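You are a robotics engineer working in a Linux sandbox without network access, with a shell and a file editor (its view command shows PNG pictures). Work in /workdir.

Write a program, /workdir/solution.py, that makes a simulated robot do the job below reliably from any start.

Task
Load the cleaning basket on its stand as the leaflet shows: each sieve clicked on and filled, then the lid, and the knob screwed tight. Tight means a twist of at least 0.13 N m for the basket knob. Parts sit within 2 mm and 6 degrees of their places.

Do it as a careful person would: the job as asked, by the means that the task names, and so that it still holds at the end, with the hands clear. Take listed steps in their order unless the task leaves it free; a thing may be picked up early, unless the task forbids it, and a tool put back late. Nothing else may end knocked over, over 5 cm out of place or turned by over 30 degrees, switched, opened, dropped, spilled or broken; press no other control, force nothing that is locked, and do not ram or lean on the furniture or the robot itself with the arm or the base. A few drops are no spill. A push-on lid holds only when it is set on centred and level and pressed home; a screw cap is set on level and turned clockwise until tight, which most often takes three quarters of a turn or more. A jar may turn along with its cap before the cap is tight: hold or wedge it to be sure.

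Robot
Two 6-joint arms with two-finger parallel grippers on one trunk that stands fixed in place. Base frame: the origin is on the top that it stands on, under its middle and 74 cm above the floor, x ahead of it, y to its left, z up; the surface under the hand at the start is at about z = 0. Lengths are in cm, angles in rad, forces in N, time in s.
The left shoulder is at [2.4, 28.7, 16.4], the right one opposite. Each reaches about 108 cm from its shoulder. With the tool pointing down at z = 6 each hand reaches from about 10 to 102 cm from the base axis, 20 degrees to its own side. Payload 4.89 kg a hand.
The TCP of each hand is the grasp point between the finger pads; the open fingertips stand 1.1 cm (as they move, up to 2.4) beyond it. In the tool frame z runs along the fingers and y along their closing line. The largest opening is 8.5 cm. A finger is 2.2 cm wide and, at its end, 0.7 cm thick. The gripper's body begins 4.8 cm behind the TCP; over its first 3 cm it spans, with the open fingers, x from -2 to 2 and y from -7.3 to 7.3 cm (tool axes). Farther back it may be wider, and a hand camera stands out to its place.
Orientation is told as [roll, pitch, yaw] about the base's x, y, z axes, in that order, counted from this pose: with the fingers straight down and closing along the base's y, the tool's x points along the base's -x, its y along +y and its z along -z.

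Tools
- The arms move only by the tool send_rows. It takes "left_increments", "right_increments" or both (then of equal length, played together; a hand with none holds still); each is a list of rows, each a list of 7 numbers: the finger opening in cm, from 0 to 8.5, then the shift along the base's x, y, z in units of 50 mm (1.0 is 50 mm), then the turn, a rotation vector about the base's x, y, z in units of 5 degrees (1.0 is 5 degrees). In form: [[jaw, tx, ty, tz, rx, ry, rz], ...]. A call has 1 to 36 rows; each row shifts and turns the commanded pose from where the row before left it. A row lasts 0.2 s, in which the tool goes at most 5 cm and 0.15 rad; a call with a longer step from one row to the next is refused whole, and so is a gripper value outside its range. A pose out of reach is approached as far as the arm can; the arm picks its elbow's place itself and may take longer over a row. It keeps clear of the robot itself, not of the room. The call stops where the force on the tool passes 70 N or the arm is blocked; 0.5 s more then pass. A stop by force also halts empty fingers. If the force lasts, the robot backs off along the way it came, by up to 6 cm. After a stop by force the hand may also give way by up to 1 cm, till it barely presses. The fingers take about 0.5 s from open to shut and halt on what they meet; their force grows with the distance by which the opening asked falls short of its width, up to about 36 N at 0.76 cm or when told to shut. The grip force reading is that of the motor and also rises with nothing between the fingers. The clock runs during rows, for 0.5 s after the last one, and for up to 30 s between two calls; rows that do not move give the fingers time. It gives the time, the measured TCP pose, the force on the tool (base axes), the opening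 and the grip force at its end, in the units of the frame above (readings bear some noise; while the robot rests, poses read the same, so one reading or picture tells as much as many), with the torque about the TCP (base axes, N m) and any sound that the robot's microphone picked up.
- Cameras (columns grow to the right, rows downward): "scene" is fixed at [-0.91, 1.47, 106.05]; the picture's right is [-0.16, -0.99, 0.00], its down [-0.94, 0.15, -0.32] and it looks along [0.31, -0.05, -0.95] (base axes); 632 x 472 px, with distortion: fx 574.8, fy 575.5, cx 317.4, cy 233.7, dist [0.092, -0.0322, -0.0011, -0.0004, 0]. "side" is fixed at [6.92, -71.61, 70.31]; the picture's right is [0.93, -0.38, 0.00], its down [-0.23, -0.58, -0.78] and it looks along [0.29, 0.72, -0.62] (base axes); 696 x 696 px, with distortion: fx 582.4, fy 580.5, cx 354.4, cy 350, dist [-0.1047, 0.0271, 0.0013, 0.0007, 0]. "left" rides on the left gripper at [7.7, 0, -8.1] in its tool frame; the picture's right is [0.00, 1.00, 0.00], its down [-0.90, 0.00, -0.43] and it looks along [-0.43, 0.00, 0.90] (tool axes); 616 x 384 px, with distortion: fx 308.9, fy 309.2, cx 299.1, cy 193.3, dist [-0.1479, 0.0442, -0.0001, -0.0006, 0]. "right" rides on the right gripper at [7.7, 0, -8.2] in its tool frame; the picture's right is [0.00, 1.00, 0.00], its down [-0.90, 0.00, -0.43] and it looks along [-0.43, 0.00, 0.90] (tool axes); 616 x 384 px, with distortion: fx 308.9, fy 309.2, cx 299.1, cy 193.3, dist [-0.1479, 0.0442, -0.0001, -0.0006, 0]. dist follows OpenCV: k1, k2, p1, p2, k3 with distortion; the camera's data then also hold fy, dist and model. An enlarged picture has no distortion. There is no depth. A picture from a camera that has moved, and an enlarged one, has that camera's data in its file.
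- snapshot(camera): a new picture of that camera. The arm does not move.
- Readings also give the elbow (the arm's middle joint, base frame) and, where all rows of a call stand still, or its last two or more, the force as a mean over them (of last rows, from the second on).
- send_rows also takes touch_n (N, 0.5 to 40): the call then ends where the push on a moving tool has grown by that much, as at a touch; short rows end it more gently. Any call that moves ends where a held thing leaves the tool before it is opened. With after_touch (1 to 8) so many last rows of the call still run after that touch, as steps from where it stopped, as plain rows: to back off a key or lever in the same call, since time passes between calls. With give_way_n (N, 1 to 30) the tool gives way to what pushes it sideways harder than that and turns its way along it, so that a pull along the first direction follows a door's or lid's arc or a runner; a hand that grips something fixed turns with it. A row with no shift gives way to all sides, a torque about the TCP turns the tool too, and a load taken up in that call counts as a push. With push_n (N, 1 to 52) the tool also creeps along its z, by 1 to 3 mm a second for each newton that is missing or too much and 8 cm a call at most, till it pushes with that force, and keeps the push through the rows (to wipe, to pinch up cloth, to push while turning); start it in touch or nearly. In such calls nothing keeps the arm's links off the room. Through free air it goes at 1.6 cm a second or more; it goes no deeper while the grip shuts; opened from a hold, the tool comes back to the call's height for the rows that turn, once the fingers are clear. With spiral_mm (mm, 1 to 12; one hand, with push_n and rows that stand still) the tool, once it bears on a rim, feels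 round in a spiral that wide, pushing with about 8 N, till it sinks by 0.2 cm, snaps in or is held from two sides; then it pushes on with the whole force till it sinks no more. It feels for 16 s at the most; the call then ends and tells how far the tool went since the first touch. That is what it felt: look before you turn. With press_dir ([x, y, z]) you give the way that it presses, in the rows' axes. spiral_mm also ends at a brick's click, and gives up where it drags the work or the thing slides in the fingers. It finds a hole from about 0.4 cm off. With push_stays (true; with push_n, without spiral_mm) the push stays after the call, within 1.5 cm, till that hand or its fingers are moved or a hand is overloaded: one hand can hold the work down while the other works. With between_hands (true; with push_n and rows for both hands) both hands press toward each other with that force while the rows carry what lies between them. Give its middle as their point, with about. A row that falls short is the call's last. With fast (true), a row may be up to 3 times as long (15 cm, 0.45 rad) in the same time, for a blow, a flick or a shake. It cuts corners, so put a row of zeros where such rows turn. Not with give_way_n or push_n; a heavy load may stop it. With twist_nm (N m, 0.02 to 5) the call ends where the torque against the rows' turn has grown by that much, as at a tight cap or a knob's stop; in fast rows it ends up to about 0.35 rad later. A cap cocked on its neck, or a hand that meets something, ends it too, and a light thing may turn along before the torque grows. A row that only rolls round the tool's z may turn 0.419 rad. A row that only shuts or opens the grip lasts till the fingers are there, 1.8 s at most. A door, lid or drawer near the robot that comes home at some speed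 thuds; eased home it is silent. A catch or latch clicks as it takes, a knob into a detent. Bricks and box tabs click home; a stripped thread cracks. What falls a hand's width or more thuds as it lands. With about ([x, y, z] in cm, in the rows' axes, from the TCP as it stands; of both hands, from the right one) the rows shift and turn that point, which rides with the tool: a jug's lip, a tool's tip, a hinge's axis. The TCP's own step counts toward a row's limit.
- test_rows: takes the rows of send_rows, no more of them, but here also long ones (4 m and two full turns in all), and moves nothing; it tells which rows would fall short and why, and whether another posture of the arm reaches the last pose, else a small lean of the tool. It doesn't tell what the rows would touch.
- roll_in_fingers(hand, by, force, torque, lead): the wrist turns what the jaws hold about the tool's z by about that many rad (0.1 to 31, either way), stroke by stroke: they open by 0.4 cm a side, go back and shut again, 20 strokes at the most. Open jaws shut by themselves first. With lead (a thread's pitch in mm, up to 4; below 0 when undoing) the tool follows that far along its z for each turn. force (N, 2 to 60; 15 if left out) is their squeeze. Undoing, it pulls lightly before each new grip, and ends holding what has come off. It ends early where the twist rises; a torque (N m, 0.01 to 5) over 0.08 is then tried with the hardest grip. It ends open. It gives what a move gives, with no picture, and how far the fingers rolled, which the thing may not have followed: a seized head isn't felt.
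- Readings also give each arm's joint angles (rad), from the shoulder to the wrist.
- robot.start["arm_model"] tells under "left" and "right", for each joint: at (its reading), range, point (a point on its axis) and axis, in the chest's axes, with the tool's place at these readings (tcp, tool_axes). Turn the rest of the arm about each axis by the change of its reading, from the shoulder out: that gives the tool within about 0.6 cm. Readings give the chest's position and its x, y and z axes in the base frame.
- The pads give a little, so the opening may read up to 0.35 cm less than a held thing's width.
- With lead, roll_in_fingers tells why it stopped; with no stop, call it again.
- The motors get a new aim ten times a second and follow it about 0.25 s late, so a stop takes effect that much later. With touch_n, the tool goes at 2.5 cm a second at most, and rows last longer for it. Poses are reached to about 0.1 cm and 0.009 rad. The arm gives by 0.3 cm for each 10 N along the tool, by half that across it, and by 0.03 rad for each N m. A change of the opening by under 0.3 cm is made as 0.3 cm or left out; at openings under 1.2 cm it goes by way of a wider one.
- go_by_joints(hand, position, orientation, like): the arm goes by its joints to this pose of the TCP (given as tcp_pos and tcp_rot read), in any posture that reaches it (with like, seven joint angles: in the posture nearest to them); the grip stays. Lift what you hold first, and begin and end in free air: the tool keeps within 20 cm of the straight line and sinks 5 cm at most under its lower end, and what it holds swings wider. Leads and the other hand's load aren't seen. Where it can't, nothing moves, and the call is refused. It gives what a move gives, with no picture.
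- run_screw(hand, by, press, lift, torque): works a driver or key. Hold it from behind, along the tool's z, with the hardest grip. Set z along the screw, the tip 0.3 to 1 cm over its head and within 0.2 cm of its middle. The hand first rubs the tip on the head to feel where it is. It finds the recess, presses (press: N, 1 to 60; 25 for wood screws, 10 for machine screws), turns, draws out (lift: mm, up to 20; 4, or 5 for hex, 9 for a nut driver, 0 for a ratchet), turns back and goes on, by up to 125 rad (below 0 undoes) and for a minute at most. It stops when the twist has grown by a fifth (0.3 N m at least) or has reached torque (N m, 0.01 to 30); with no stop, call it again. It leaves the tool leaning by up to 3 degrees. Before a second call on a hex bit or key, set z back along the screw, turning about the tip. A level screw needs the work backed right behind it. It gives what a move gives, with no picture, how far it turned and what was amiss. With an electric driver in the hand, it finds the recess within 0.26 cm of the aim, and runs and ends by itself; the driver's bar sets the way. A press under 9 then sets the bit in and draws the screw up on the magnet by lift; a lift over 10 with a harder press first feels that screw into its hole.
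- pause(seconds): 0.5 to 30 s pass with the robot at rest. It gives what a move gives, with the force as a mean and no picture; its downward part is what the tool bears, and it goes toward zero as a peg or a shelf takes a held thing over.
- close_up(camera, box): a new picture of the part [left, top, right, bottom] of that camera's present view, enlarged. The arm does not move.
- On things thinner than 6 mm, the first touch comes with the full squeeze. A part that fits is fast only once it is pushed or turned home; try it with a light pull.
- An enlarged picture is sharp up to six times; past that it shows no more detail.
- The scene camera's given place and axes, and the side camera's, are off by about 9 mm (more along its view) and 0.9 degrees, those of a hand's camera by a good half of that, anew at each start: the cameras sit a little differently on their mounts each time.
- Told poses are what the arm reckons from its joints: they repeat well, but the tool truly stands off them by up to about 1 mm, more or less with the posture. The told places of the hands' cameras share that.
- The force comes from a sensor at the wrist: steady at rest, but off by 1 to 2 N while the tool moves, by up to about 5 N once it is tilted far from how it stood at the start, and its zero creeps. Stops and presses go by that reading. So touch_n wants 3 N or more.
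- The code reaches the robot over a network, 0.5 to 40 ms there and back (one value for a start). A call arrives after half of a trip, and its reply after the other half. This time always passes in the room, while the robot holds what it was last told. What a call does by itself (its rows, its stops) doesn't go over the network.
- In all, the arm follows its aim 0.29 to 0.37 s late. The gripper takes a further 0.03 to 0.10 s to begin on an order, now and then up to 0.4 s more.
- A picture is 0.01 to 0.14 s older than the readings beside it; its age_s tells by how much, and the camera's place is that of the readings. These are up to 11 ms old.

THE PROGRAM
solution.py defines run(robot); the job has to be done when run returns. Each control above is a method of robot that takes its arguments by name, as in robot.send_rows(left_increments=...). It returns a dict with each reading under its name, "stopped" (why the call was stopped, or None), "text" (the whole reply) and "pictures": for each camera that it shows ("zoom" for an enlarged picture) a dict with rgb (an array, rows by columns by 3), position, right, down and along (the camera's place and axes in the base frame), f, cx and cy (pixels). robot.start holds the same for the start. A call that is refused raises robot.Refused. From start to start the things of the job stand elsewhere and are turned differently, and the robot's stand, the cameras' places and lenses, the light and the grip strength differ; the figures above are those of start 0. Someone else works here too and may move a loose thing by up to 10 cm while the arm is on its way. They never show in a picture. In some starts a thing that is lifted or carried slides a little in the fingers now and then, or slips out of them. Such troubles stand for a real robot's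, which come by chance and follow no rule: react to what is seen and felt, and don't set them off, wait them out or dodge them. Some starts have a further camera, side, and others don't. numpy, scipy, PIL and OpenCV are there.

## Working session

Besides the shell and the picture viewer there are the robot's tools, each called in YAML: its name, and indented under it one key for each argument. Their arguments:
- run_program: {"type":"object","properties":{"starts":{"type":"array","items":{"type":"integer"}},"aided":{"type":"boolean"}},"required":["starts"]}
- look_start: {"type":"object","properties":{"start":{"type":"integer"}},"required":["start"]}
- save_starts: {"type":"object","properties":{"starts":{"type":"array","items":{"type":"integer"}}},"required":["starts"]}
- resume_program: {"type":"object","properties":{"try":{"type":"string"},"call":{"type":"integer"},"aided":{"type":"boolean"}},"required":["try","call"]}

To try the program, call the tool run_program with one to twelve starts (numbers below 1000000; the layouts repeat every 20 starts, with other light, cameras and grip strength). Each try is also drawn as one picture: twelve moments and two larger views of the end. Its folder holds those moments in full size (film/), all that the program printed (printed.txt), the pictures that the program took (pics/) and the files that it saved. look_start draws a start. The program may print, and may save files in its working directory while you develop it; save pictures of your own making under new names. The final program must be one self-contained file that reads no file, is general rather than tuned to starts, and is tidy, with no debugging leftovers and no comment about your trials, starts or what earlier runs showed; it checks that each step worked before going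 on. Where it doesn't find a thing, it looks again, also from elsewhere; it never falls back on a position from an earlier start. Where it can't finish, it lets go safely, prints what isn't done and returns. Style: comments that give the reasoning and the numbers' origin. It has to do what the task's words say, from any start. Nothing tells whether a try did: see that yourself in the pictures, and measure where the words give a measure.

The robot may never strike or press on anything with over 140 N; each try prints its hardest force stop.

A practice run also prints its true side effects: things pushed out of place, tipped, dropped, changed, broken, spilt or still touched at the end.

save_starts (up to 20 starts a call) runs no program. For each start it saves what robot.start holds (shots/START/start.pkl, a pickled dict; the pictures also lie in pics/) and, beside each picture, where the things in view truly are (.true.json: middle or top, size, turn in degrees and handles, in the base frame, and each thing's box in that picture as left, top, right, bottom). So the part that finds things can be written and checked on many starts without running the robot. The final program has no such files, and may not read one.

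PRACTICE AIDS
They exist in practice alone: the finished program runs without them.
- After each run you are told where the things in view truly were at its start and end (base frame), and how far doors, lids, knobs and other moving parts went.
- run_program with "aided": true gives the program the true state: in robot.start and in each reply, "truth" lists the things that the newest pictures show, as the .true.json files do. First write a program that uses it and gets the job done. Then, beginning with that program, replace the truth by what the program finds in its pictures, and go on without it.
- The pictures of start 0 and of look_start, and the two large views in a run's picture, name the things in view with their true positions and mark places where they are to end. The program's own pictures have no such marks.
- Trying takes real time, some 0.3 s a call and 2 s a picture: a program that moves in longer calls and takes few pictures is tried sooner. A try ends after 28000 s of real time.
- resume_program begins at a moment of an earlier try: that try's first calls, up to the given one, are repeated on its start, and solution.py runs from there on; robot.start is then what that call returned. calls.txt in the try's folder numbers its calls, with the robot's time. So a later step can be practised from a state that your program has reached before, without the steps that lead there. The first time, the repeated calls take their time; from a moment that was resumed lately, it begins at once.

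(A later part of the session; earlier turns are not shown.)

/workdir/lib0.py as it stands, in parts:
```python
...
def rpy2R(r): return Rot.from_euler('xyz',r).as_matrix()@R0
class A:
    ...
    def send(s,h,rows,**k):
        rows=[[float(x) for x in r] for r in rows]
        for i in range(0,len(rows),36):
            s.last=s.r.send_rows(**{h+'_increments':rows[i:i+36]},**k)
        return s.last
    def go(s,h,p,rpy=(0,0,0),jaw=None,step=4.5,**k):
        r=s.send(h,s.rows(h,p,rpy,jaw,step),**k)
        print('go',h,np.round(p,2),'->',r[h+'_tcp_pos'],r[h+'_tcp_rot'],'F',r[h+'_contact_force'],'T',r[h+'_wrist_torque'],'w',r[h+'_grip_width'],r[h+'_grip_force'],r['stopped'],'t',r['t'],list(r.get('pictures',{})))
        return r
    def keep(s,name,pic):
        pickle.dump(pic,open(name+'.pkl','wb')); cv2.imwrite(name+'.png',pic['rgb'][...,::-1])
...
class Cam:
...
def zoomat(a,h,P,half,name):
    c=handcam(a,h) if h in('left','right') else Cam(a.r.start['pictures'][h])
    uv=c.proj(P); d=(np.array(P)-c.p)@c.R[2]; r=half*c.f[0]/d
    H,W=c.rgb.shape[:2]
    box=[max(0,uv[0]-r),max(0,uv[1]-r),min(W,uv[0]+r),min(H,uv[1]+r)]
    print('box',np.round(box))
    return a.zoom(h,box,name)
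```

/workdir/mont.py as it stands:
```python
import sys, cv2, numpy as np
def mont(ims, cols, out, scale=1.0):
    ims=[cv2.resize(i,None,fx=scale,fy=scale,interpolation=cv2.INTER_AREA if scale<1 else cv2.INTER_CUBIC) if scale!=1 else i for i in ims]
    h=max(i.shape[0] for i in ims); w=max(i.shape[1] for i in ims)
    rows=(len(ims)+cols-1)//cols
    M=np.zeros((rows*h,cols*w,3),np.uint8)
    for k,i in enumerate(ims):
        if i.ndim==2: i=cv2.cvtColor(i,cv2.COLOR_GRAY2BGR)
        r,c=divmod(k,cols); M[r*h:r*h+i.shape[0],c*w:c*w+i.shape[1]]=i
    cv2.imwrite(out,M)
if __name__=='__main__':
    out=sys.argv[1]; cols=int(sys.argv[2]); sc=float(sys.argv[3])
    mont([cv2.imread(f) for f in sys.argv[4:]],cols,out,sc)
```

```bash
cd /workdir/runs/003_start4; grep '^go' printed.txt; python3 ../../mont.py ../../v/a.png 3 1 stand_top.png stand_top2.png red_top.png yel_top.png blu_top.png lid_top.png lid_low.png lid_low2.png blu_low.png blu_low2.png
```

```text
go left [38  0 25] -> [38.02, 0.04, 25.02] [-0.002, -0.6, 0.003] F [-0.6, -0.1, 0.3] T [0.03, -0.12, -0.08] w 8.53 0.1 None t 2.4 []
go left [36.66 -0.5  11.75] -> [36.69, -0.54, 11.77] [-0.002, 0.248, -0.003] F [0.5, 0.2, 0.2] T [-0.05, 0.09, 0.05] w 8.53 0.0 None t 4.5 []
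go left [33.66 14.3  11.85] -> [33.6, 14.23, 11.73] [-0.003, 0.255, -0.002] F [1.3, 0.3, 0.2] T [-0.06, 0.19, 0.04] w 8.53 0.0 None t 6.1 []
go left [35.86 35.1  11.85] -> [35.84, 35.13, 11.88] [0.002, 0.245, 0.005] F [1.1, 0.2, 0.2] T [-0.04, 0.16, 0.04] w 8.53 0.1 None t 7.8 []
go left [49.36 20.4  12.45] -> [49.35, 20.32, 12.41] [0.007, 0.255, 0.002] F [0.2, 0.5, -0.5] T [-0.09, 0.06, 0.05] w 8.53 0.0 None t 9.6 []
go left [48.76  6.5  10.85] -> [48.73, 6.53, 10.87] [0.0, 0.246, 0.0] F [0.6, 1.6, 0.0] T [-0.26, 0.12, 0.09] w 8.53 0.1 None t 11.1 []
go left [37.46  6.5  10.32] -> [37.46, 6.61, 10.36] [-0.001, -0.749, -0.003] F [-1.0, -0.1, 0.6] T [0.05, -0.15, -0.09] w 8.53 0.0 None t 13.4 []
go left [38.06 20.4  10.32] -> [38.07, 20.28, 10.29] [-0.001, -0.749, -0.005] F [-1.2, -1.6, 1.3] T [0.21, -0.11, 0.05] w 8.53 0.1 None t 15.0 []
go left [25.27 37.9  10.32] -> [37.62, 20.96, 10.29] [0.0, -0.749, -0.019] F [-0.8, -1.2, 0.7] T [0.16, -0.13, 0.02] w 8.53 0.0 None t 16.0 []
```

View /workdir/v/a.png

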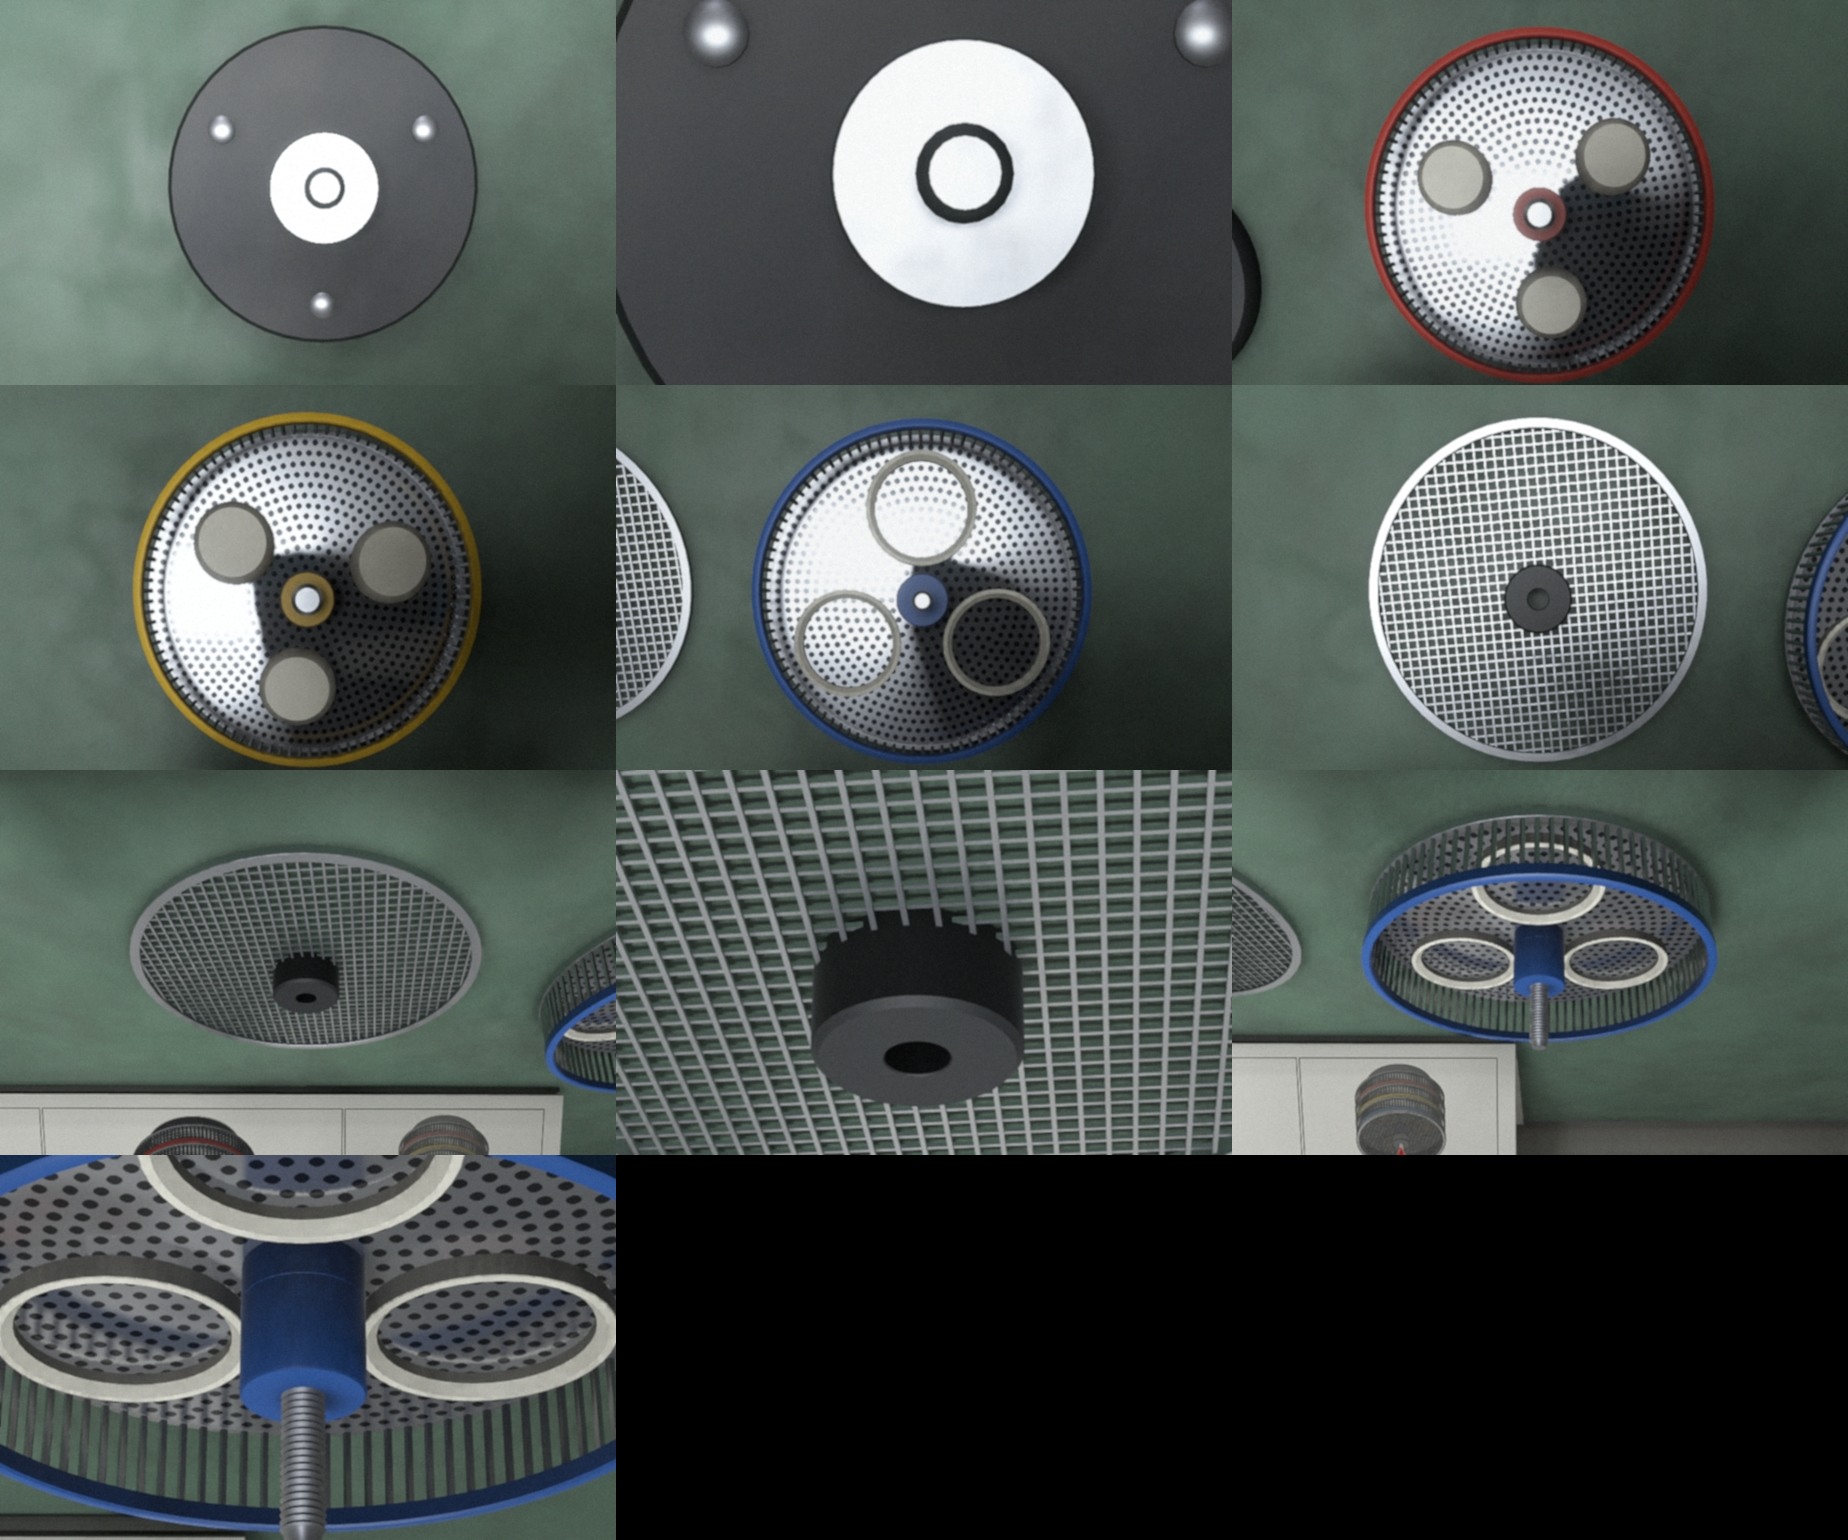

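```bash
cd /workdir; cat lib0.py > solution.py; cat >> solution.py <<'E'
def run(robot):
    a=A(robot)
    T={}
    for t in robot.start['truth']: T.setdefault(t['name'],[]).append(np.array(t['centre']))
    S=np.array([30.9,-0.3,1.5])
    red,yel,blu,lid,knob=[T[n][0] for n in('red rimmed sieve','yellow rimmed sieve','blue rimmed sieve','gauze lid','basket knob')]
    def z(*k):
        try: zoomat(a,*k)
        except Exception as e: print('fail',k[-1],e); print(a.last['text'])
    def top(h,P,half,name,H=20):
        pit=0.25
        R=rpy2R((0,pit,0)); off=R@np.array([7.7,0,-8.1])
        a.go(h,np.array([P[0],P[1],P[2]+H])-off,(0,pit,0)); z(h,P,half,name)
    def low(h,P,half,name,yaw=0):
        pit=-0.75
        R=rpy2R((0,pit,yaw)); off=R@np.array([7.7,0,-8.1])
        a.go(h,np.array([P[0]-17*np.cos(yaw),P[1]-17*np.sin(yaw),11])-off,(0,pit,yaw)); z(h,P,half,name)
    a.go('left',[42,0,27],(0,-0.6,0))
    for i,P in enumerate([(66,2.6,18),(66,-7,18),(66,-17,18),(66,13,18),(55.5,-15,3.5)]):
        z('left',np.array(P),5,f'leaf{i}')
    a.go('left',[40,10,25])
    low('left',S,5,'stand_low',-0.9); z('left',S,2.2,'stand_low2')
    a.go('left',[40,20,30])
    a.go('left',[45,40,30])
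    for n,k in(('empty steel case','case'),('gold bezel','bez'),('copper case cover','cov')):
        top('right',T[n][0],2.4,k+'_top')
    a.go('right',[30,-20,20])
    for n,k in(('empty steel case','case'),('gold bezel','bez'),('copper case cover','cov')):
        low('right',T[n][0],2.4,k+'_low',1.0)
    low('right',red,6.2,'red_low',1.0); z('right',red,2.4,'red_low2')
    low('right',yel,6.2,'yel_low',1.3); z('right',yel,2.4,'yel_low2')
    a.go('right',[30,-10,25])
    top('right',knob,2,'knob_top')
    print(a.last['text'])
    a.go('right',[30,-10,25])
    print(robot.test_rows(right_increments=[[8.5,(7.4-30)/5,(-17.5+10)/5,-24/5,0,0,0]])['text'])
E
```

```text
(no output)
```

run_program:
  starts: [4]
  aided: true

```text
start 4: the program ran to its end; ended at 32 s after 36 calls; force stops 0; side effects: none; picture: runs/004_start4/film.png
truly, at the start (base frame, cm): empty steel case middle [30.7, -16.0, 2.0], turned -117.0 degrees; empty steel case middle [29.9, -22.2, 2.0], turned -92.0 degrees; empty steel case middle [29.2, -28.3, 2.0], turned -67.0 degrees; gold bezel middle [36.2, -16.7, 1.8], turned -117.0 degrees; gold bezel middle [35.5, -22.8, 1.8], turned -92.0 degrees; gold bezel middle [34.8, -29.0, 1.8], turned -67.0 degrees; copper case cover middle [41.8, -17.3, 1.8], turned -117.0 degrees; copper case cover middle [41.1, -23.5, 1.8], turned -92.0 degrees; copper case cover middle [40.3, -29.6, 1.8], turned -67.0 degrees; gauze lid middle [43.3, 6.5, 0.6], turned -175.0 degrees; red rimmed sieve middle [28.2, 14.3, 1.6], turned 158.0 degrees; yellow rimmed sieve middle [30.4, 35.1, 1.6], turned -96.0 degrees; blue rimmed sieve middle [43.9, 20.4, 2.2], turned 90.0 degrees; basket knob middle [7.4, -17.5, 0.9], turned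 53.0 degrees; basket leaflet middle [63.4, -1.9, 13.3], turned -90.0 degrees; winding key middle [38.9, -41.2, 2.3], turned -90.0 degrees
truly, at the end (base frame, cm): empty steel case middle [30.7, -16.0, 2.0], turned -117.0 degrees; empty steel case middle [29.9, -22.2, 2.0], turned -92.0 degrees; empty steel case middle [29.2, -28.3, 2.0], turned -67.0 degrees; gold bezel middle [36.2, -16.7, 1.8], turned -117.0 degrees; gold bezel middle [35.5, -22.8, 1.8], turned -92.0 degrees; gold bezel middle [34.8, -29.0, 1.8], turned -67.0 degrees; copper case cover middle [41.8, -17.3, 1.8], turned -117.0 degrees; copper case cover middle [41.1, -23.5, 1.8], turned -92.0 degrees; copper case cover middle [40.3, -29.6, 1.8], turned -67.0 degrees; gauze lid middle [43.3, 6.5, 0.6], turned -175.0 degrees; red rimmed sieve middle [28.2, 14.3, 1.6], turned 158.0 degrees; yellow rimmed sieve middle [30.4, 35.1, 1.6], turned -96.0 degrees; blue rimmed sieve middle [43.9, 20.4, 2.2], turned 90.0 degrees; basket knob middle [7.4, -17.5, 0.9], turned 53.0 degrees; case parts board middle [35.5, -22.8, 0.9], turned -97.0 degrees; basket leaflet middle [63.4, -1.9, 13.3], turned -90.0 degrees
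': array([ 0.6049,  0.5466, -0.5791]), 'f': 2642.6, 'cx': -1578.8, 'cy': -123.8, 'age_s': 0.036}
go right [28.84 29.47 10.32] -> [28.81, 29.56, 10.36] [0.007, -0.747, 1.292] F [-0.1, 0.8, 0.7] T [-0.15, 0.02, 0.0] w 8.53 0.0 None t 25.6 []
box [198.  54. 396. 252.]
yel_low (385, 616, 3) {'position': array([25.7 , 18.88, 11.12]), 'right': array([-0.9623,  0.272 ,  0.0026]), 'down': array([0.1026, 0.3539, 0.9296]), 'along': array([ 0.2519,  0.8948, -0.3685]), 'f': 575.3, 'cx': 313.8, 'cy': 273.3, 'age_s': 0.04}
box [258. 115. 335. 191.]
yel_low2 (385, 616, 3) {'position': array([25.7 , 18.89, 11.12]), 'right': array([-0.9624,  0.2718,  0.0025]), 'down': array([0.1023, 0.3536, 0.9298]), 'along': array([ 0.2518,  0.895 , -0.3681]), 'f': 1526.2, 'cx': 320.8, 'cy': 396.2, 'age_s': 0.036}
go right [ 30 -10  25] -> [30.06, -10.07, 24.96] [0.002, -0.004, 0.002] F [-0.1, 0.8, -0.1] T [-0.11, 0.01, -0.01] w 8.53 0.0 None t 28.6 []
go right [ 12.86 -17.5   11.15] -> [12.83, -17.54, 11.22] [-0.002, 0.25, 0.0] F [1.0, 0.8, -0.3] T [-0.1, 0.17, 0.05] w 8.53 0.1 None t 30.5 []
box [268. 102. 330. 165.]
knob_top (385, 616, 3) {'position': array([  7.31, -17.45,  21.01]), 'right': array([-9.0e-04,  1.0e+00, -1.9e-03]), 'down': array([0.9806, 0.0012, 0.1963]), 'along': array([ 0.1963, -0.0017, -0.9806]), 'f': 1879.7, 'cx': 311.4, 'cy': 563.2, 'age_s': 0.034}
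t: 30.5
left_tcp_pos: [45.03, 39.99, 29.99]
left_tcp_rot: [0.0, -0.005, 0.002]
left_contact_force: [0.0, 0.0, 0.4]
left_wrist_torque: [-0.01, -0.01, 0.01]
left_grip_width: 8.53
left_grip_force: 0.1
left_joint angles: [-0.3, -0.298, 0.0, 1.943, 1.649, 1.569, -0.298]
left_elbow: [-5.7, 37.61, 57.0]
right_tcp_pos: [12.83, -17.54, 11.22]
right_tcp_rot: [-0.002, 0.25, 0.0]
right_contact_force: [1.0, 0.8, -0.3]
right_wrist_torque: [-0.1, 0.17, 0.05]
right_grip_width: 8.53
right_grip_force: 0.1
right_joint angles: [0.583, -0.52, 0.0, 2.525, 1.796, 1.436, 0.567]
right_elbow: [-12.01, -53.09, 53.28]
right joints allow a turn about the tool's z of: [2.443, -3.491]
chest position: [-0.02, -0.01, 16.39]
chest axes: [[1.0, 0.0, 0.0], [0.0, 1.0, 0.0], [0.0, 0.0, 1.0]]
go right [ 30 -10  25] -> [30.02, -9.93, 25.01] [-0.003, 0.002, 0.002] F [-0.4, 0.6, -0.4] T [-0.1, -0.07, 0.0] w 8.53 0.0 None t 32.4 []
right hand would fall short: row 1 (row 1: the arm would meet the robot's body; short by 2.1 cm and 0.0 rad; no clear posture reaches the last pose from here; it does with the tool turned by [-0.262, 0.0, 0.0] rad about the base axes)
```

```bash
cd /workdir/runs/004_start4; grep '^go\|fail' printed.txt | cut -c1-110; python3 - <<'E'
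import cv2,sys
sys.path.insert(0,'/workdir')
from mont import mont
L=lambda n:cv2.imread(n+'.png')
R=lambda n:cv2.rotate(L(n),cv2.ROTATE_180)
c=lambda i:i[:,60:556]
mont([c(R(n)) for n in 'case_top bez_top cov_top knob_top case_low bez_low cov_low stand_low2 red_low red_low2 yel_low yel_low2'.split()],4,'/workdir/v/a.png')
mont([R(f'leaf{i}') for i in (3,1,2,4)],2,'/workdir/v/b.png',1.2)
E
```

```text
go left [42  0 27] -> [41.97, 0.01, 26.97] [-0.002, -0.599, 0.003] F [-0.4, -0.2, 0.3] T [0.03, -0.1, -0.08] w
go left [40 10 25] -> [40.06, 9.99, 25.09] [-0.005, -0.004, -0.003] F [0.0, -0.1, 0.5] T [0.01, -0.01, 0.0] w 
go left [27.27  4.28 10.32] -> [27.23, 4.34, 10.32] [0.009, -0.75, -0.902] F [-0.7, -1.2, -0.3] T [0.13, -0.1,
go left [40 20 30] -> [40.02, 20.0, 30.0] [-0.002, 0.004, 0.002] F [0.6, 0.3, 0.4] T [-0.06, 0.06, 0.0] w 8.53
go left [45 40 30] -> [45.01, 39.99, 30.0] [-0.003, -0.005, 0.002] F [0.1, 1.0, 0.3] T [-0.14, -0.01, 0.0] w 8
go right [ 36.16 -16.    12.25] -> [36.16, -15.99, 12.3] [-0.002, 0.25, 0.0] F [0.3, -0.2, -0.3] T [0.05, 0.07
go right [ 41.66 -16.7   12.05] -> [41.62, -16.67, 12.02] [-0.002, 0.255, -0.001] F [0.4, -0.3, -0.2] T [0.03,
go right [ 47.26 -17.3   12.05] -> [47.3, -17.3, 12.06] [0.001, 0.246, 0.0] F [-0.1, 0.5, -0.4] T [-0.07, 0.0,
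go right [ 30 -20  20] -> [29.95, -20.0, 19.89] [0.0, -0.003, 0.0] F [0.2, 0.5, -0.5] T [-0.06, 0.06, 0.0] w 8
go right [ 27.54 -20.92  10.32] -> [28.39, -20.61, 13.7] [0.101, -0.497, 0.618] F [-0.6, 1.5, 1.6] T [-0.28, 0
go right [ 33.04 -21.62  10.32] -> [28.39, -20.62, 13.7] [0.103, -0.496, 0.618] F [-0.8, 1.7, 2.1] T [-0.32, 0
go right [ 38.64 -22.22  10.32] -> [28.56, -20.65, 13.67] [0.103, -0.496, 0.618] F [-0.9, 1.4, 1.7] T [-0.28, 
go right [25.04  9.38 10.32] -> [28.48, -20.42, 13.57] [0.096, -0.503, 0.63] F [-0.9, 1.2, 0.9] T [-0.22, -0.0
go right [28.84 29.47 10.32] -> [28.81, 29.56, 10.36] [0.007, -0.747, 1.292] F [-0.1, 0.8, 0.7] T [-0.15, 0.02
go right [ 30 -10  25] -> [30.06, -10.07, 24.96] [0.002, -0.004, 0.002] F [-0.1, 0.8, -0.1] T [-0.11, 0.01, -0
go right [ 12.86 -17.5   11.15] -> [12.83, -17.54, 11.22] [-0.002, 0.25, 0.0] F [1.0, 0.8, -0.3] T [-0.1, 0.17
go right [ 30 -10  25] -> [30.02, -9.93, 25.01] [-0.003, 0.002, 0.002] F [-0.4, 0.6, -0.4] T [-0.1, -0.07, 0.0
```

View /workdir/v/a.png

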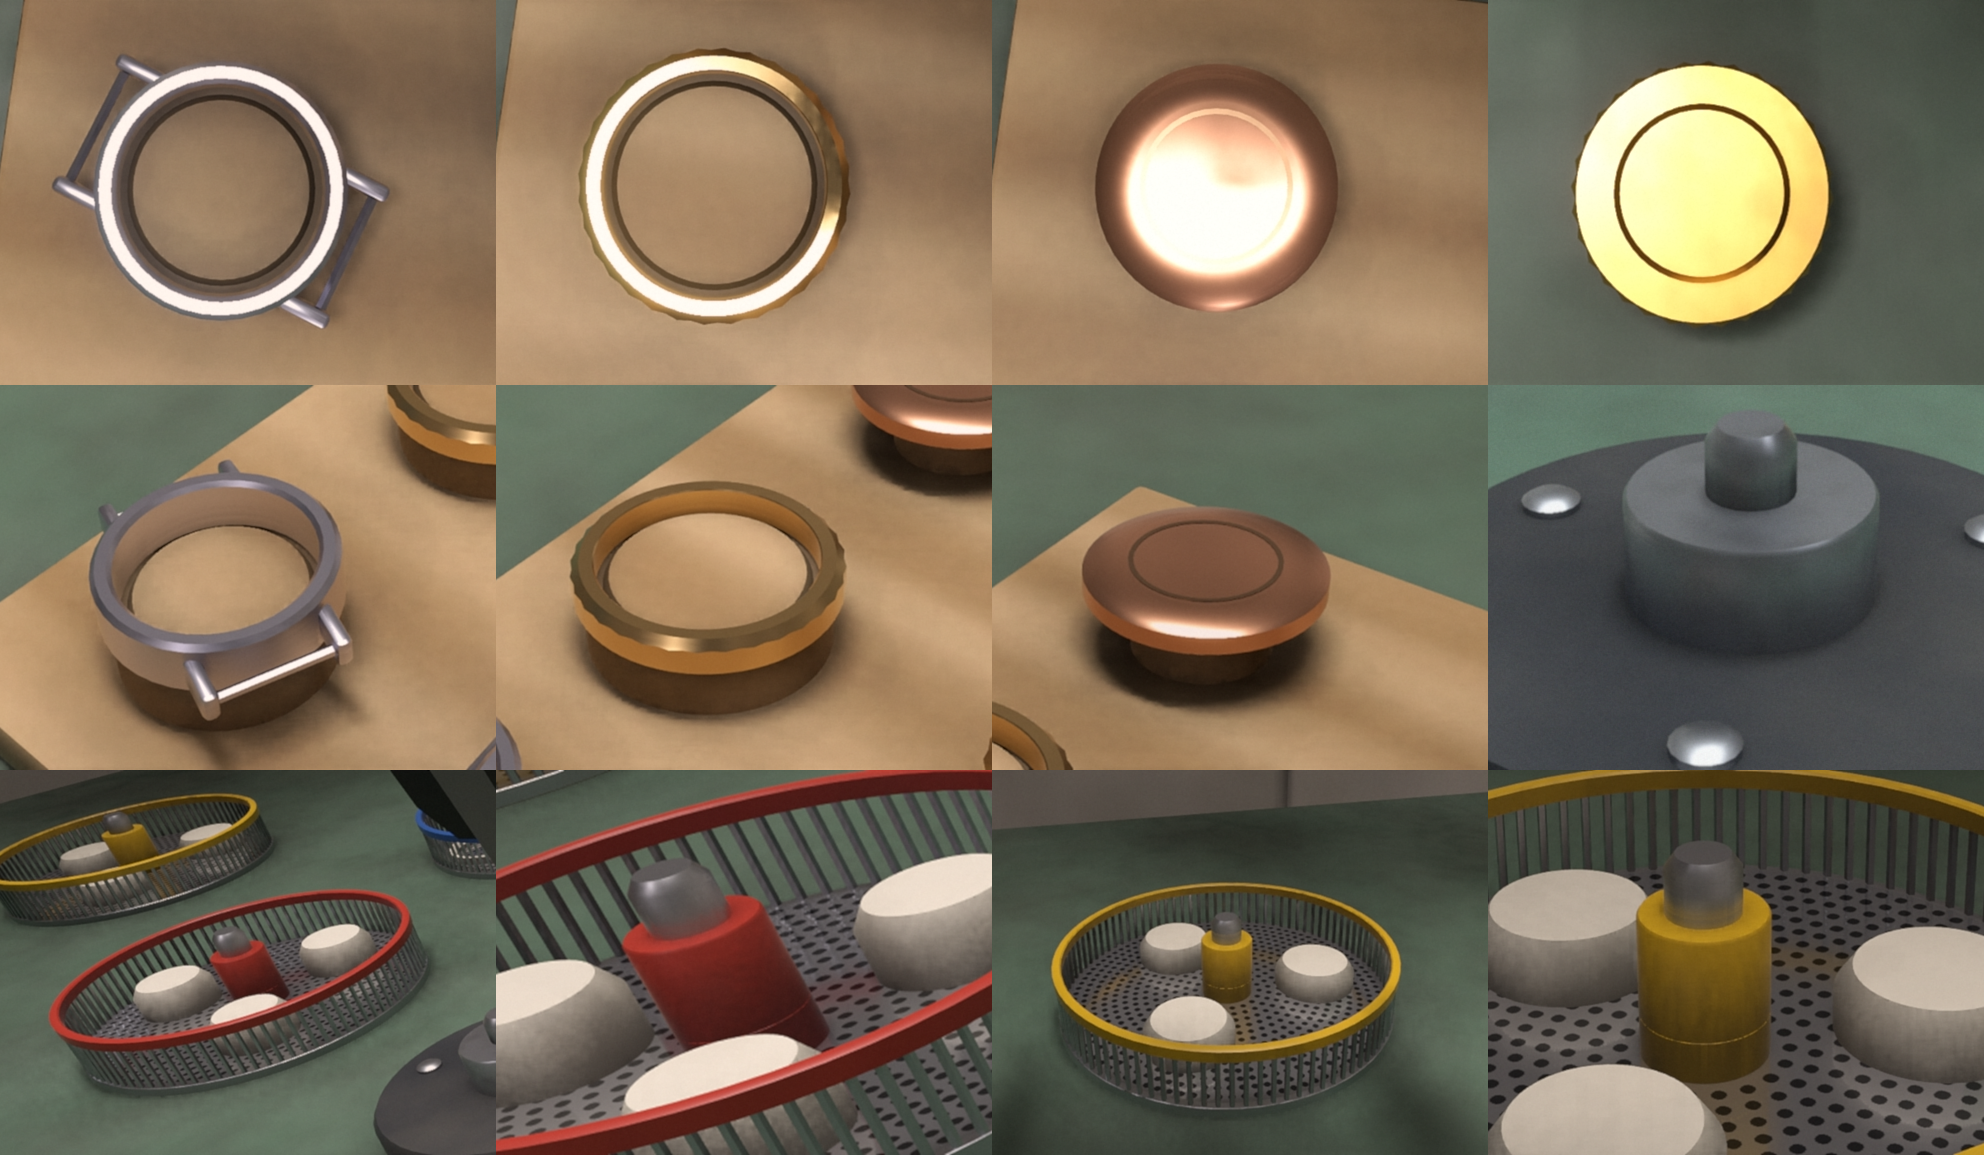

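View /workdir/v/b.png

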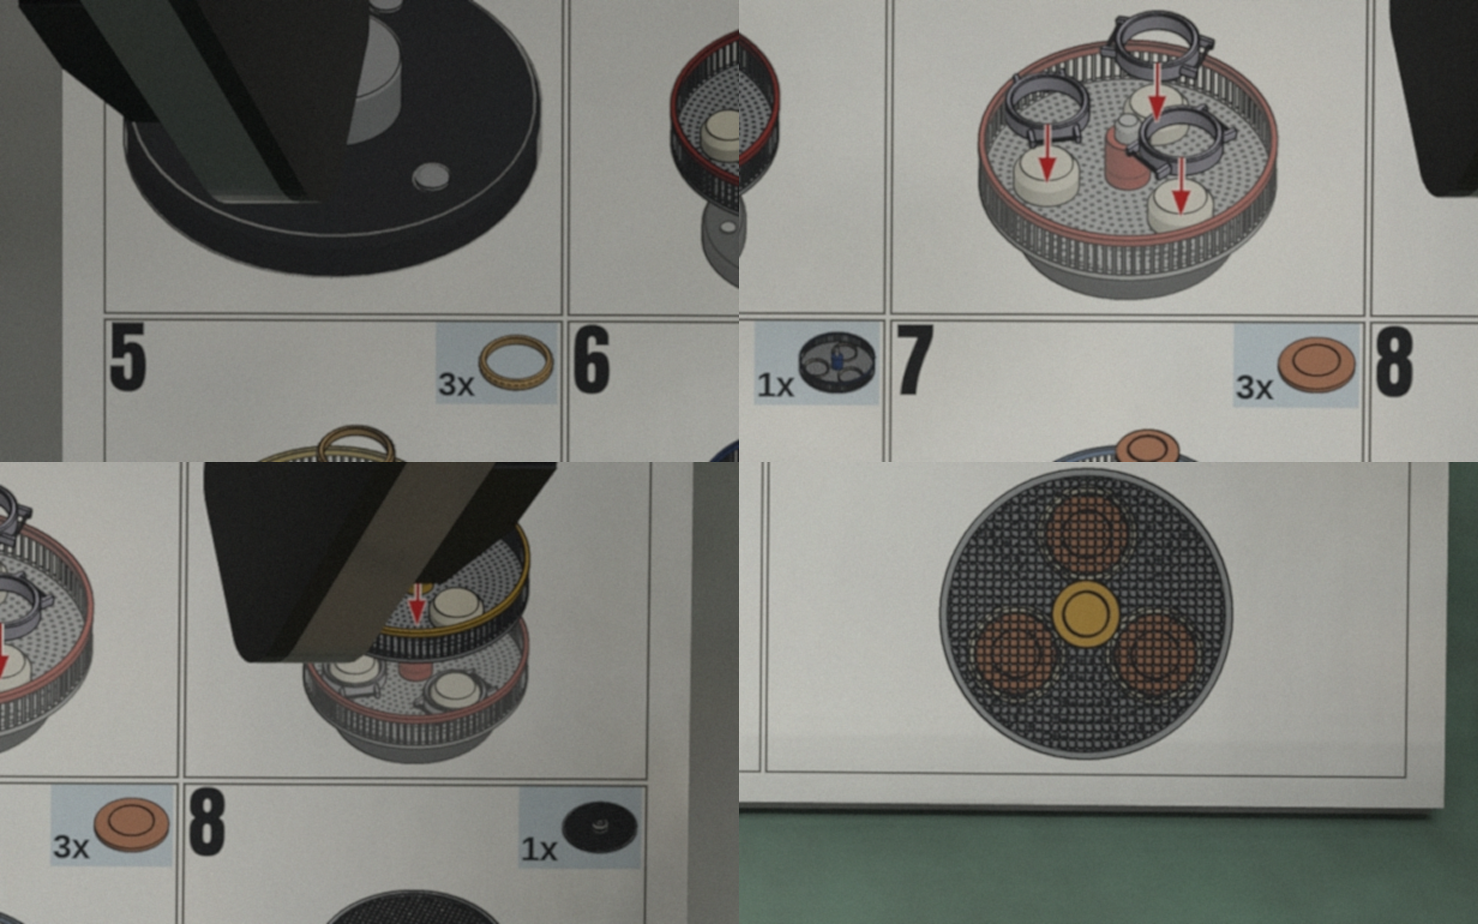

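```bash
cd /workdir; python3 - <<'E'
exec(open('/workdir/lib0.py').read())
for s in range(0,20,2):
    d=pickle.load(open(f'shots/{s}/start.pkl','rb'))
    o=''
    for h in('left','right'):
        p=d['pictures'][h]; R=rpy2R(d[h+'_tcp_rot']); c=Cam(p)
        o+=f"{np.round(R.T@(c.p-d[h+'_tcp_pos']),2)} {np.round(R.T@c.R[2],3)} f{p['f']} {p['cx']},{p['cy']} k{p['dist'][0]} | "
    print(s,o,d['arm_model']['left']['point'][0],d['arm_model']['right']['point'][0],d['chest position'])
E
cat lib0.py > solution.py; cat >> solution.py <<'E'
def run(robot):
    a=A(robot)
    T={}
    for t in robot.start['truth']: T.setdefault(t['name'],[]).append(np.array(t['centre']))
    S=np.array([30.9,-0.3,1.0])
    def z(h,P,half,name):
        p=zoomat(a,h,P,half,name); p['tcp']=a.last[h+'_tcp_pos']; p['rpy']=a.last[h+'_tcp_rot']; p['q']=a.last[h+'_joint angles']; a.keep(name,p)
    for h,sg in(('left',1),('right',-1)):
        a.go(h,[32,sg*5,22])
        k=0
        for H,dx,dy,pit,yaw in[(8,0,0,0,0),(8,0,0,0,1.5),(8,0,0,0,-1.5),(20,0,0,0,-1.5),(20,0,0,0,1.5),(20,0,0,0,0),(10,-5,0,0,0),(10,0,7,0,0),(10,0,-7,0,0),(9,4,0,0.3,0),(9,0,0,-0.3,0)]:
            a.go(h,[S[0]+dx,S[1]+dy,H],(0,pit,yaw)); z(h,S,5,f'cal_{h}{k}'); k+=1
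        # fingertip heights
        P=[20,sg*3] 
        a.go(h,[*P,10])
        for w in (8.5,6,5,4,3,2,0):
            a.go(h,[*P,3.5],jaw=w); a.send(h,[[w,0,0,0,0,0,0]]*3)
            r=a.send(h,[[w,0,0,-0.01,0,0,0]]*36+[[w,0,0,-0.02,0,0,0]]*0,touch_n=3) if w<6.5 else None
            if r is None or r['stopped'] is None: r=a.send(h,[[w,0,0,-0.02,0,0,0]]*36,touch_n=3)
            print('TOUCH',h,w,r[h+'_tcp_pos'],r[h+'_contact_force'],r[h+'_grip_width'],r['stopped'])
        print(r['text'])
        a.go(h,[*P,20],jaw=8.5)
        a.go(h,[40,sg*30,30])
E
```

```text
0 [ 7.7   0.06 -8.14] [-0.433 -0.001  0.901] f308.9 299.1,193.3 k-0.1479 | [ 7.85 -0.04 -8.19] [-0.432  0.001  0.902] f308.9 299.1,193.3 k-0.1479 |  [6.0, 42.0, 0.0] [6.0, -42.0, 0.0] [-0.01, -0.0, 16.38]
2 [ 7.66  0.01 -8.19] [-0.432  0.001  0.902] f308.9 299.1,193.3 k-0.1479 | [ 7.8   0.08 -8.16] [-0.432  0.001  0.902] f308.9 299.1,193.3 k-0.1479 |  [6.0, 42.0, 0.0] [6.0, -42.0, 0.0] [0.01, 0.0, 16.39]
4 [ 7.64  0.03 -8.21] [-0.432 -0.     0.902] f308.9 299.1,193.3 k-0.1479 | [ 7.78  0.09 -8.18] [-0.431 -0.001  0.902] f308.9 299.1,193.3 k-0.1479 |  [6.0, 42.0, 0.0] [6.0, -42.0, 0.0] [-0.02, -0.01, 16.39]
6 [ 7.64 -0.03 -8.22] [-0.43   0.001  0.903] f308.9 299.1,193.3 k-0.1479 | [ 7.77  0.16 -8.15] [-0.43  -0.     0.903] f308.9 299.1,193.3 k-0.1479 |  [6.0, 42.0, 0.0] [6.0, -42.0, 0.0] [0.01, -0.0, 16.4]
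8 [ 7.64 -0.   -8.19] [-0.431 -0.001  0.902] f308.9 299.1,193.3 k-0.1479 | [ 7.66  0.12 -8.16] [-0.432 -0.     0.902] f308.9 299.1,193.3 k-0.1479 |  [6.0, 42.0, 0.0] [6.0, -42.0, 0.0] [-0.01, 0.01, 16.4]
10 [ 7.73 -0.02 -8.2 ] [-0.43  -0.001  0.903] f308.9 299.1,193.3 k-0.1479 | [ 7.54 -0.06 -8.17] [-0.43  -0.001  0.903] f308.9 299.1,193.3 k-0.1479 |  [6.0, 42.0, 0.0] [6.0, -42.0, 0.0] [0.01, 0.01, 16.4]
12 [ 7.89 -0.04 -8.13] [-0.429  0.     0.903] f308.9 299.1,193.3 k-0.1479 | [ 7.5   0.04 -8.19] [-0.428  0.001  0.904] f308.9 299.1,193.3 k-0.1479 |  [6.0, 42.0, 0.0] [6.0, -42.0, 0.0] [0.0, -0.0, 16.4]
14 [ 7.74 -0.05 -8.18] [-0.432  0.001  0.902] f308.9 299.1,193.3 k-0.1479 | [ 7.59 -0.09 -8.17] [-0.432  0.001  0.902] f308.9 299.1,193.3 k-0.1479 |  [6.0, 42.0, 0.0] [6.0, -42.0, 0.0] [0.0, 0.02, 16.4]
16 [ 7.72  0.06 -8.21] [-0.429 -0.002  0.903] f308.9 299.1,193.3 k-0.1479 | [ 7.8  -0.12 -8.18] [-0.43  -0.002  0.903] f308.9 299.1,193.3 k-0.1479 |  [6.0, 42.0, 0.0] [6.0, -42.0, 0.0] [0.0, 0.01, 16.4]
18 [ 7.67 -0.05 -8.18] [-0.43   0.001  0.903] f308.9 299.1,193.3 k-0.1479 | [ 7.61  0.13 -8.18] [-0.43   0.001  0.903] f308.9 299.1,193.3 k-0.1479 |  [6.0, 42.0, 0.0] [6.0, -42.0, 0.0] [0.0, 0.01, 16.4]
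```

run_program:
  starts: [4]
  aided: true

```text
start 4: the program ran to its end; ended at 193 s after 94 calls; force stops 0; side effects: none; picture: runs/005_start4/film.png
truly, at the start (base frame, cm): empty steel case middle [30.7, -16.0, 2.0], turned -117.0 degrees; empty steel case middle [29.9, -22.2, 2.0], turned -92.0 degrees; empty steel case middle [29.2, -28.3, 2.0], turned -67.0 degrees; gold bezel middle [36.2, -16.7, 1.8], turned -117.0 degrees; gold bezel middle [35.5, -22.8, 1.8], turned -92.0 degrees; gold bezel middle [34.8, -29.0, 1.8], turned -67.0 degrees; copper case cover middle [41.8, -17.3, 1.8], turned -117.0 degrees; copper case cover middle [41.1, -23.5, 1.8], turned -92.0 degrees; copper case cover middle [40.3, -29.6, 1.8], turned -67.0 degrees; gauze lid middle [43.3, 6.5, 0.6], turned -175.0 degrees; red rimmed sieve middle [28.2, 14.3, 1.6], turned 158.0 degrees; yellow rimmed sieve middle [30.4, 35.1, 1.6], turned -96.0 degrees; blue rimmed sieve middle [43.9, 20.4, 2.2], turned 90.0 degrees; basket knob middle [7.4, -17.5, 0.9], turned 53.0 degrees; basket leaflet middle [63.4, -1.9, 13.3], turned -90.0 degrees; winding key middle [38.9, -41.2, 2.3], turned -90.0 degrees
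truly, at the end (base frame, cm): empty steel case middle [30.7, -16.0, 2.0], turned -117.0 degrees; empty steel case middle [29.9, -22.2, 2.0], turned -92.0 degrees; empty steel case middle [29.2, -28.3, 2.0], turned -67.0 degrees; gold bezel middle [36.2, -16.7, 1.8], turned -117.0 degrees; gold bezel middle [35.5, -22.8, 1.8], turned -92.0 degrees; gold bezel middle [34.8, -29.0, 1.8], turned -67.0 degrees; copper case cover middle [41.8, -17.3, 1.8], turned -117.0 degrees; copper case cover middle [41.1, -23.5, 1.8], turned -92.0 degrees; copper case cover middle [40.3, -29.6, 1.8], turned -67.0 degrees; gauze lid middle [43.3, 6.5, 0.6], turned -175.0 degrees; red rimmed sieve middle [28.2, 14.3, 1.6], turned 158.0 degrees; yellow rimmed sieve middle [30.4, 35.1, 1.6], turned -96.0 degrees; blue rimmed sieve middle [43.9, 20.4, 2.2], turned 90.0 degrees; basket knob middle [7.4, -17.5, 0.9], turned 53.0 degrees; winding key middle [38.9, -41.2, 2.3], turned -90.0 degrees; pallet anchor middle [32.5, -40.8, 2.7], turned -90.0 degrees
03 0.1 None t 155.9 []
TOUCH right 4 [19.96, -2.94, 2.24] [-0.2, 0.6, 1.2] 4.03 stopped in row 29 (right hand): the force on the tool changed by as much as was asked; the commanded pose now lies on the row's line, as far along as the tool got
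go right [20.  -3.   3.5] -> [19.99, -2.99, 3.52] [0.0, -0.003, 0.0] F [0.5, 1.0, 0.1] T [-0.13, 0.07, -0.02] w 3.04 0.0 None t 165.2 []
TOUCH right 3 [20.0, -2.98, 2.36] [0.1, 0.5, 1.7] 3.04 stopped in row 26 (right hand): the force on the tool changed by as much as was asked; the commanded pose now lies on the row's line, as far along as the tool got
go right [20.  -3.   3.5] -> [20.01, -3.05, 3.49] [0.002, 0.005, 0.0] F [0.7, 1.0, -0.3] T [-0.13, 0.13, -0.01] w 2.03 0.0 None t 173.8 []
TOUCH right 2 [20.01, -3.03, 2.4] [0.0, 1.1, 1.7] 2.03 stopped in row 24 (right hand): the force on the tool changed by as much as was asked; the commanded pose now lies on the row's line, as far along as the tool got
go right [20.  -3.   3.5] -> [20.0, -3.05, 3.5] [0.0, -0.004, 0.0] F [1.1, 0.5, -0.1] T [-0.05, 0.17, -0.02] w 0.0 23.4 None t 182.1 []
TOUCH right 0 [20.02, -3.04, 2.4] [-0.3, 1.0, 0.1] 0.0 stopped in row 27 (right hand): the force on the tool changed by as much as was asked; the commanded pose now lies on the row's line, as far along as the tool got
t: 189.2
left_tcp_pos: [39.95, 30.1, 30.04]
left_tcp_rot: [0.0, 0.009, 0.003]
left_contact_force: [-0.1, 0.0, 0.6]
left_wrist_torque: [-0.02, -0.02, -0.02]
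left_grip_width: 8.53
left_grip_force: 0.0
left_joint angles: [-0.045, -0.375, 0.0, 1.986, 1.602, 1.571, -0.042]
left_elbow: [-9.49, 40.59, 55.9]
right_tcp_pos: [20.02, -3.04, 2.4]
right_tcp_rot: [0.0, -0.004, 0.0]
right_contact_force: [-0.3, 1.0, 0.1]
right_wrist_torque: [-0.09, -0.03, 0.0]
right_grip_width: 0.0
right_grip_force: 23.5
right_joint angles: [0.897, 0.148, 0.0, 2.37, 2.522, 1.574, 0.897]
right_elbow: [9.42, -36.59, 58.4]
right joints allow a turn about the tool's z of: [2.094, -3.84]
chest position: [-0.02, -0.01, 16.39]
chest axes: [[1.0, 0.0, 0.0], [0.0, 1.0, 0.0], [0.0, 0.0, 1.0]]
stopped in row 27 (right hand): the force on the tool changed by as much as was asked; the commanded pose now lies on the row's line, as far along as the tool got
go right [20 -3 20] -> [19.95, -3.02, 19.95] [0.002, 0.0, 0.0] F [0.7, 0.9, -0.4] T [-0.12, 0.11, -0.01] w 8.53 0.2 None t 190.7 []
go right [ 40 -30  30] -> [40.06, -29.95, 30.09] [0.004, 0.003, 0.0] F [0.9, 0.7, 0.5] T [-0.1, 0.14, 0.01] w 8.53 0.0 None t 193.0 []
```

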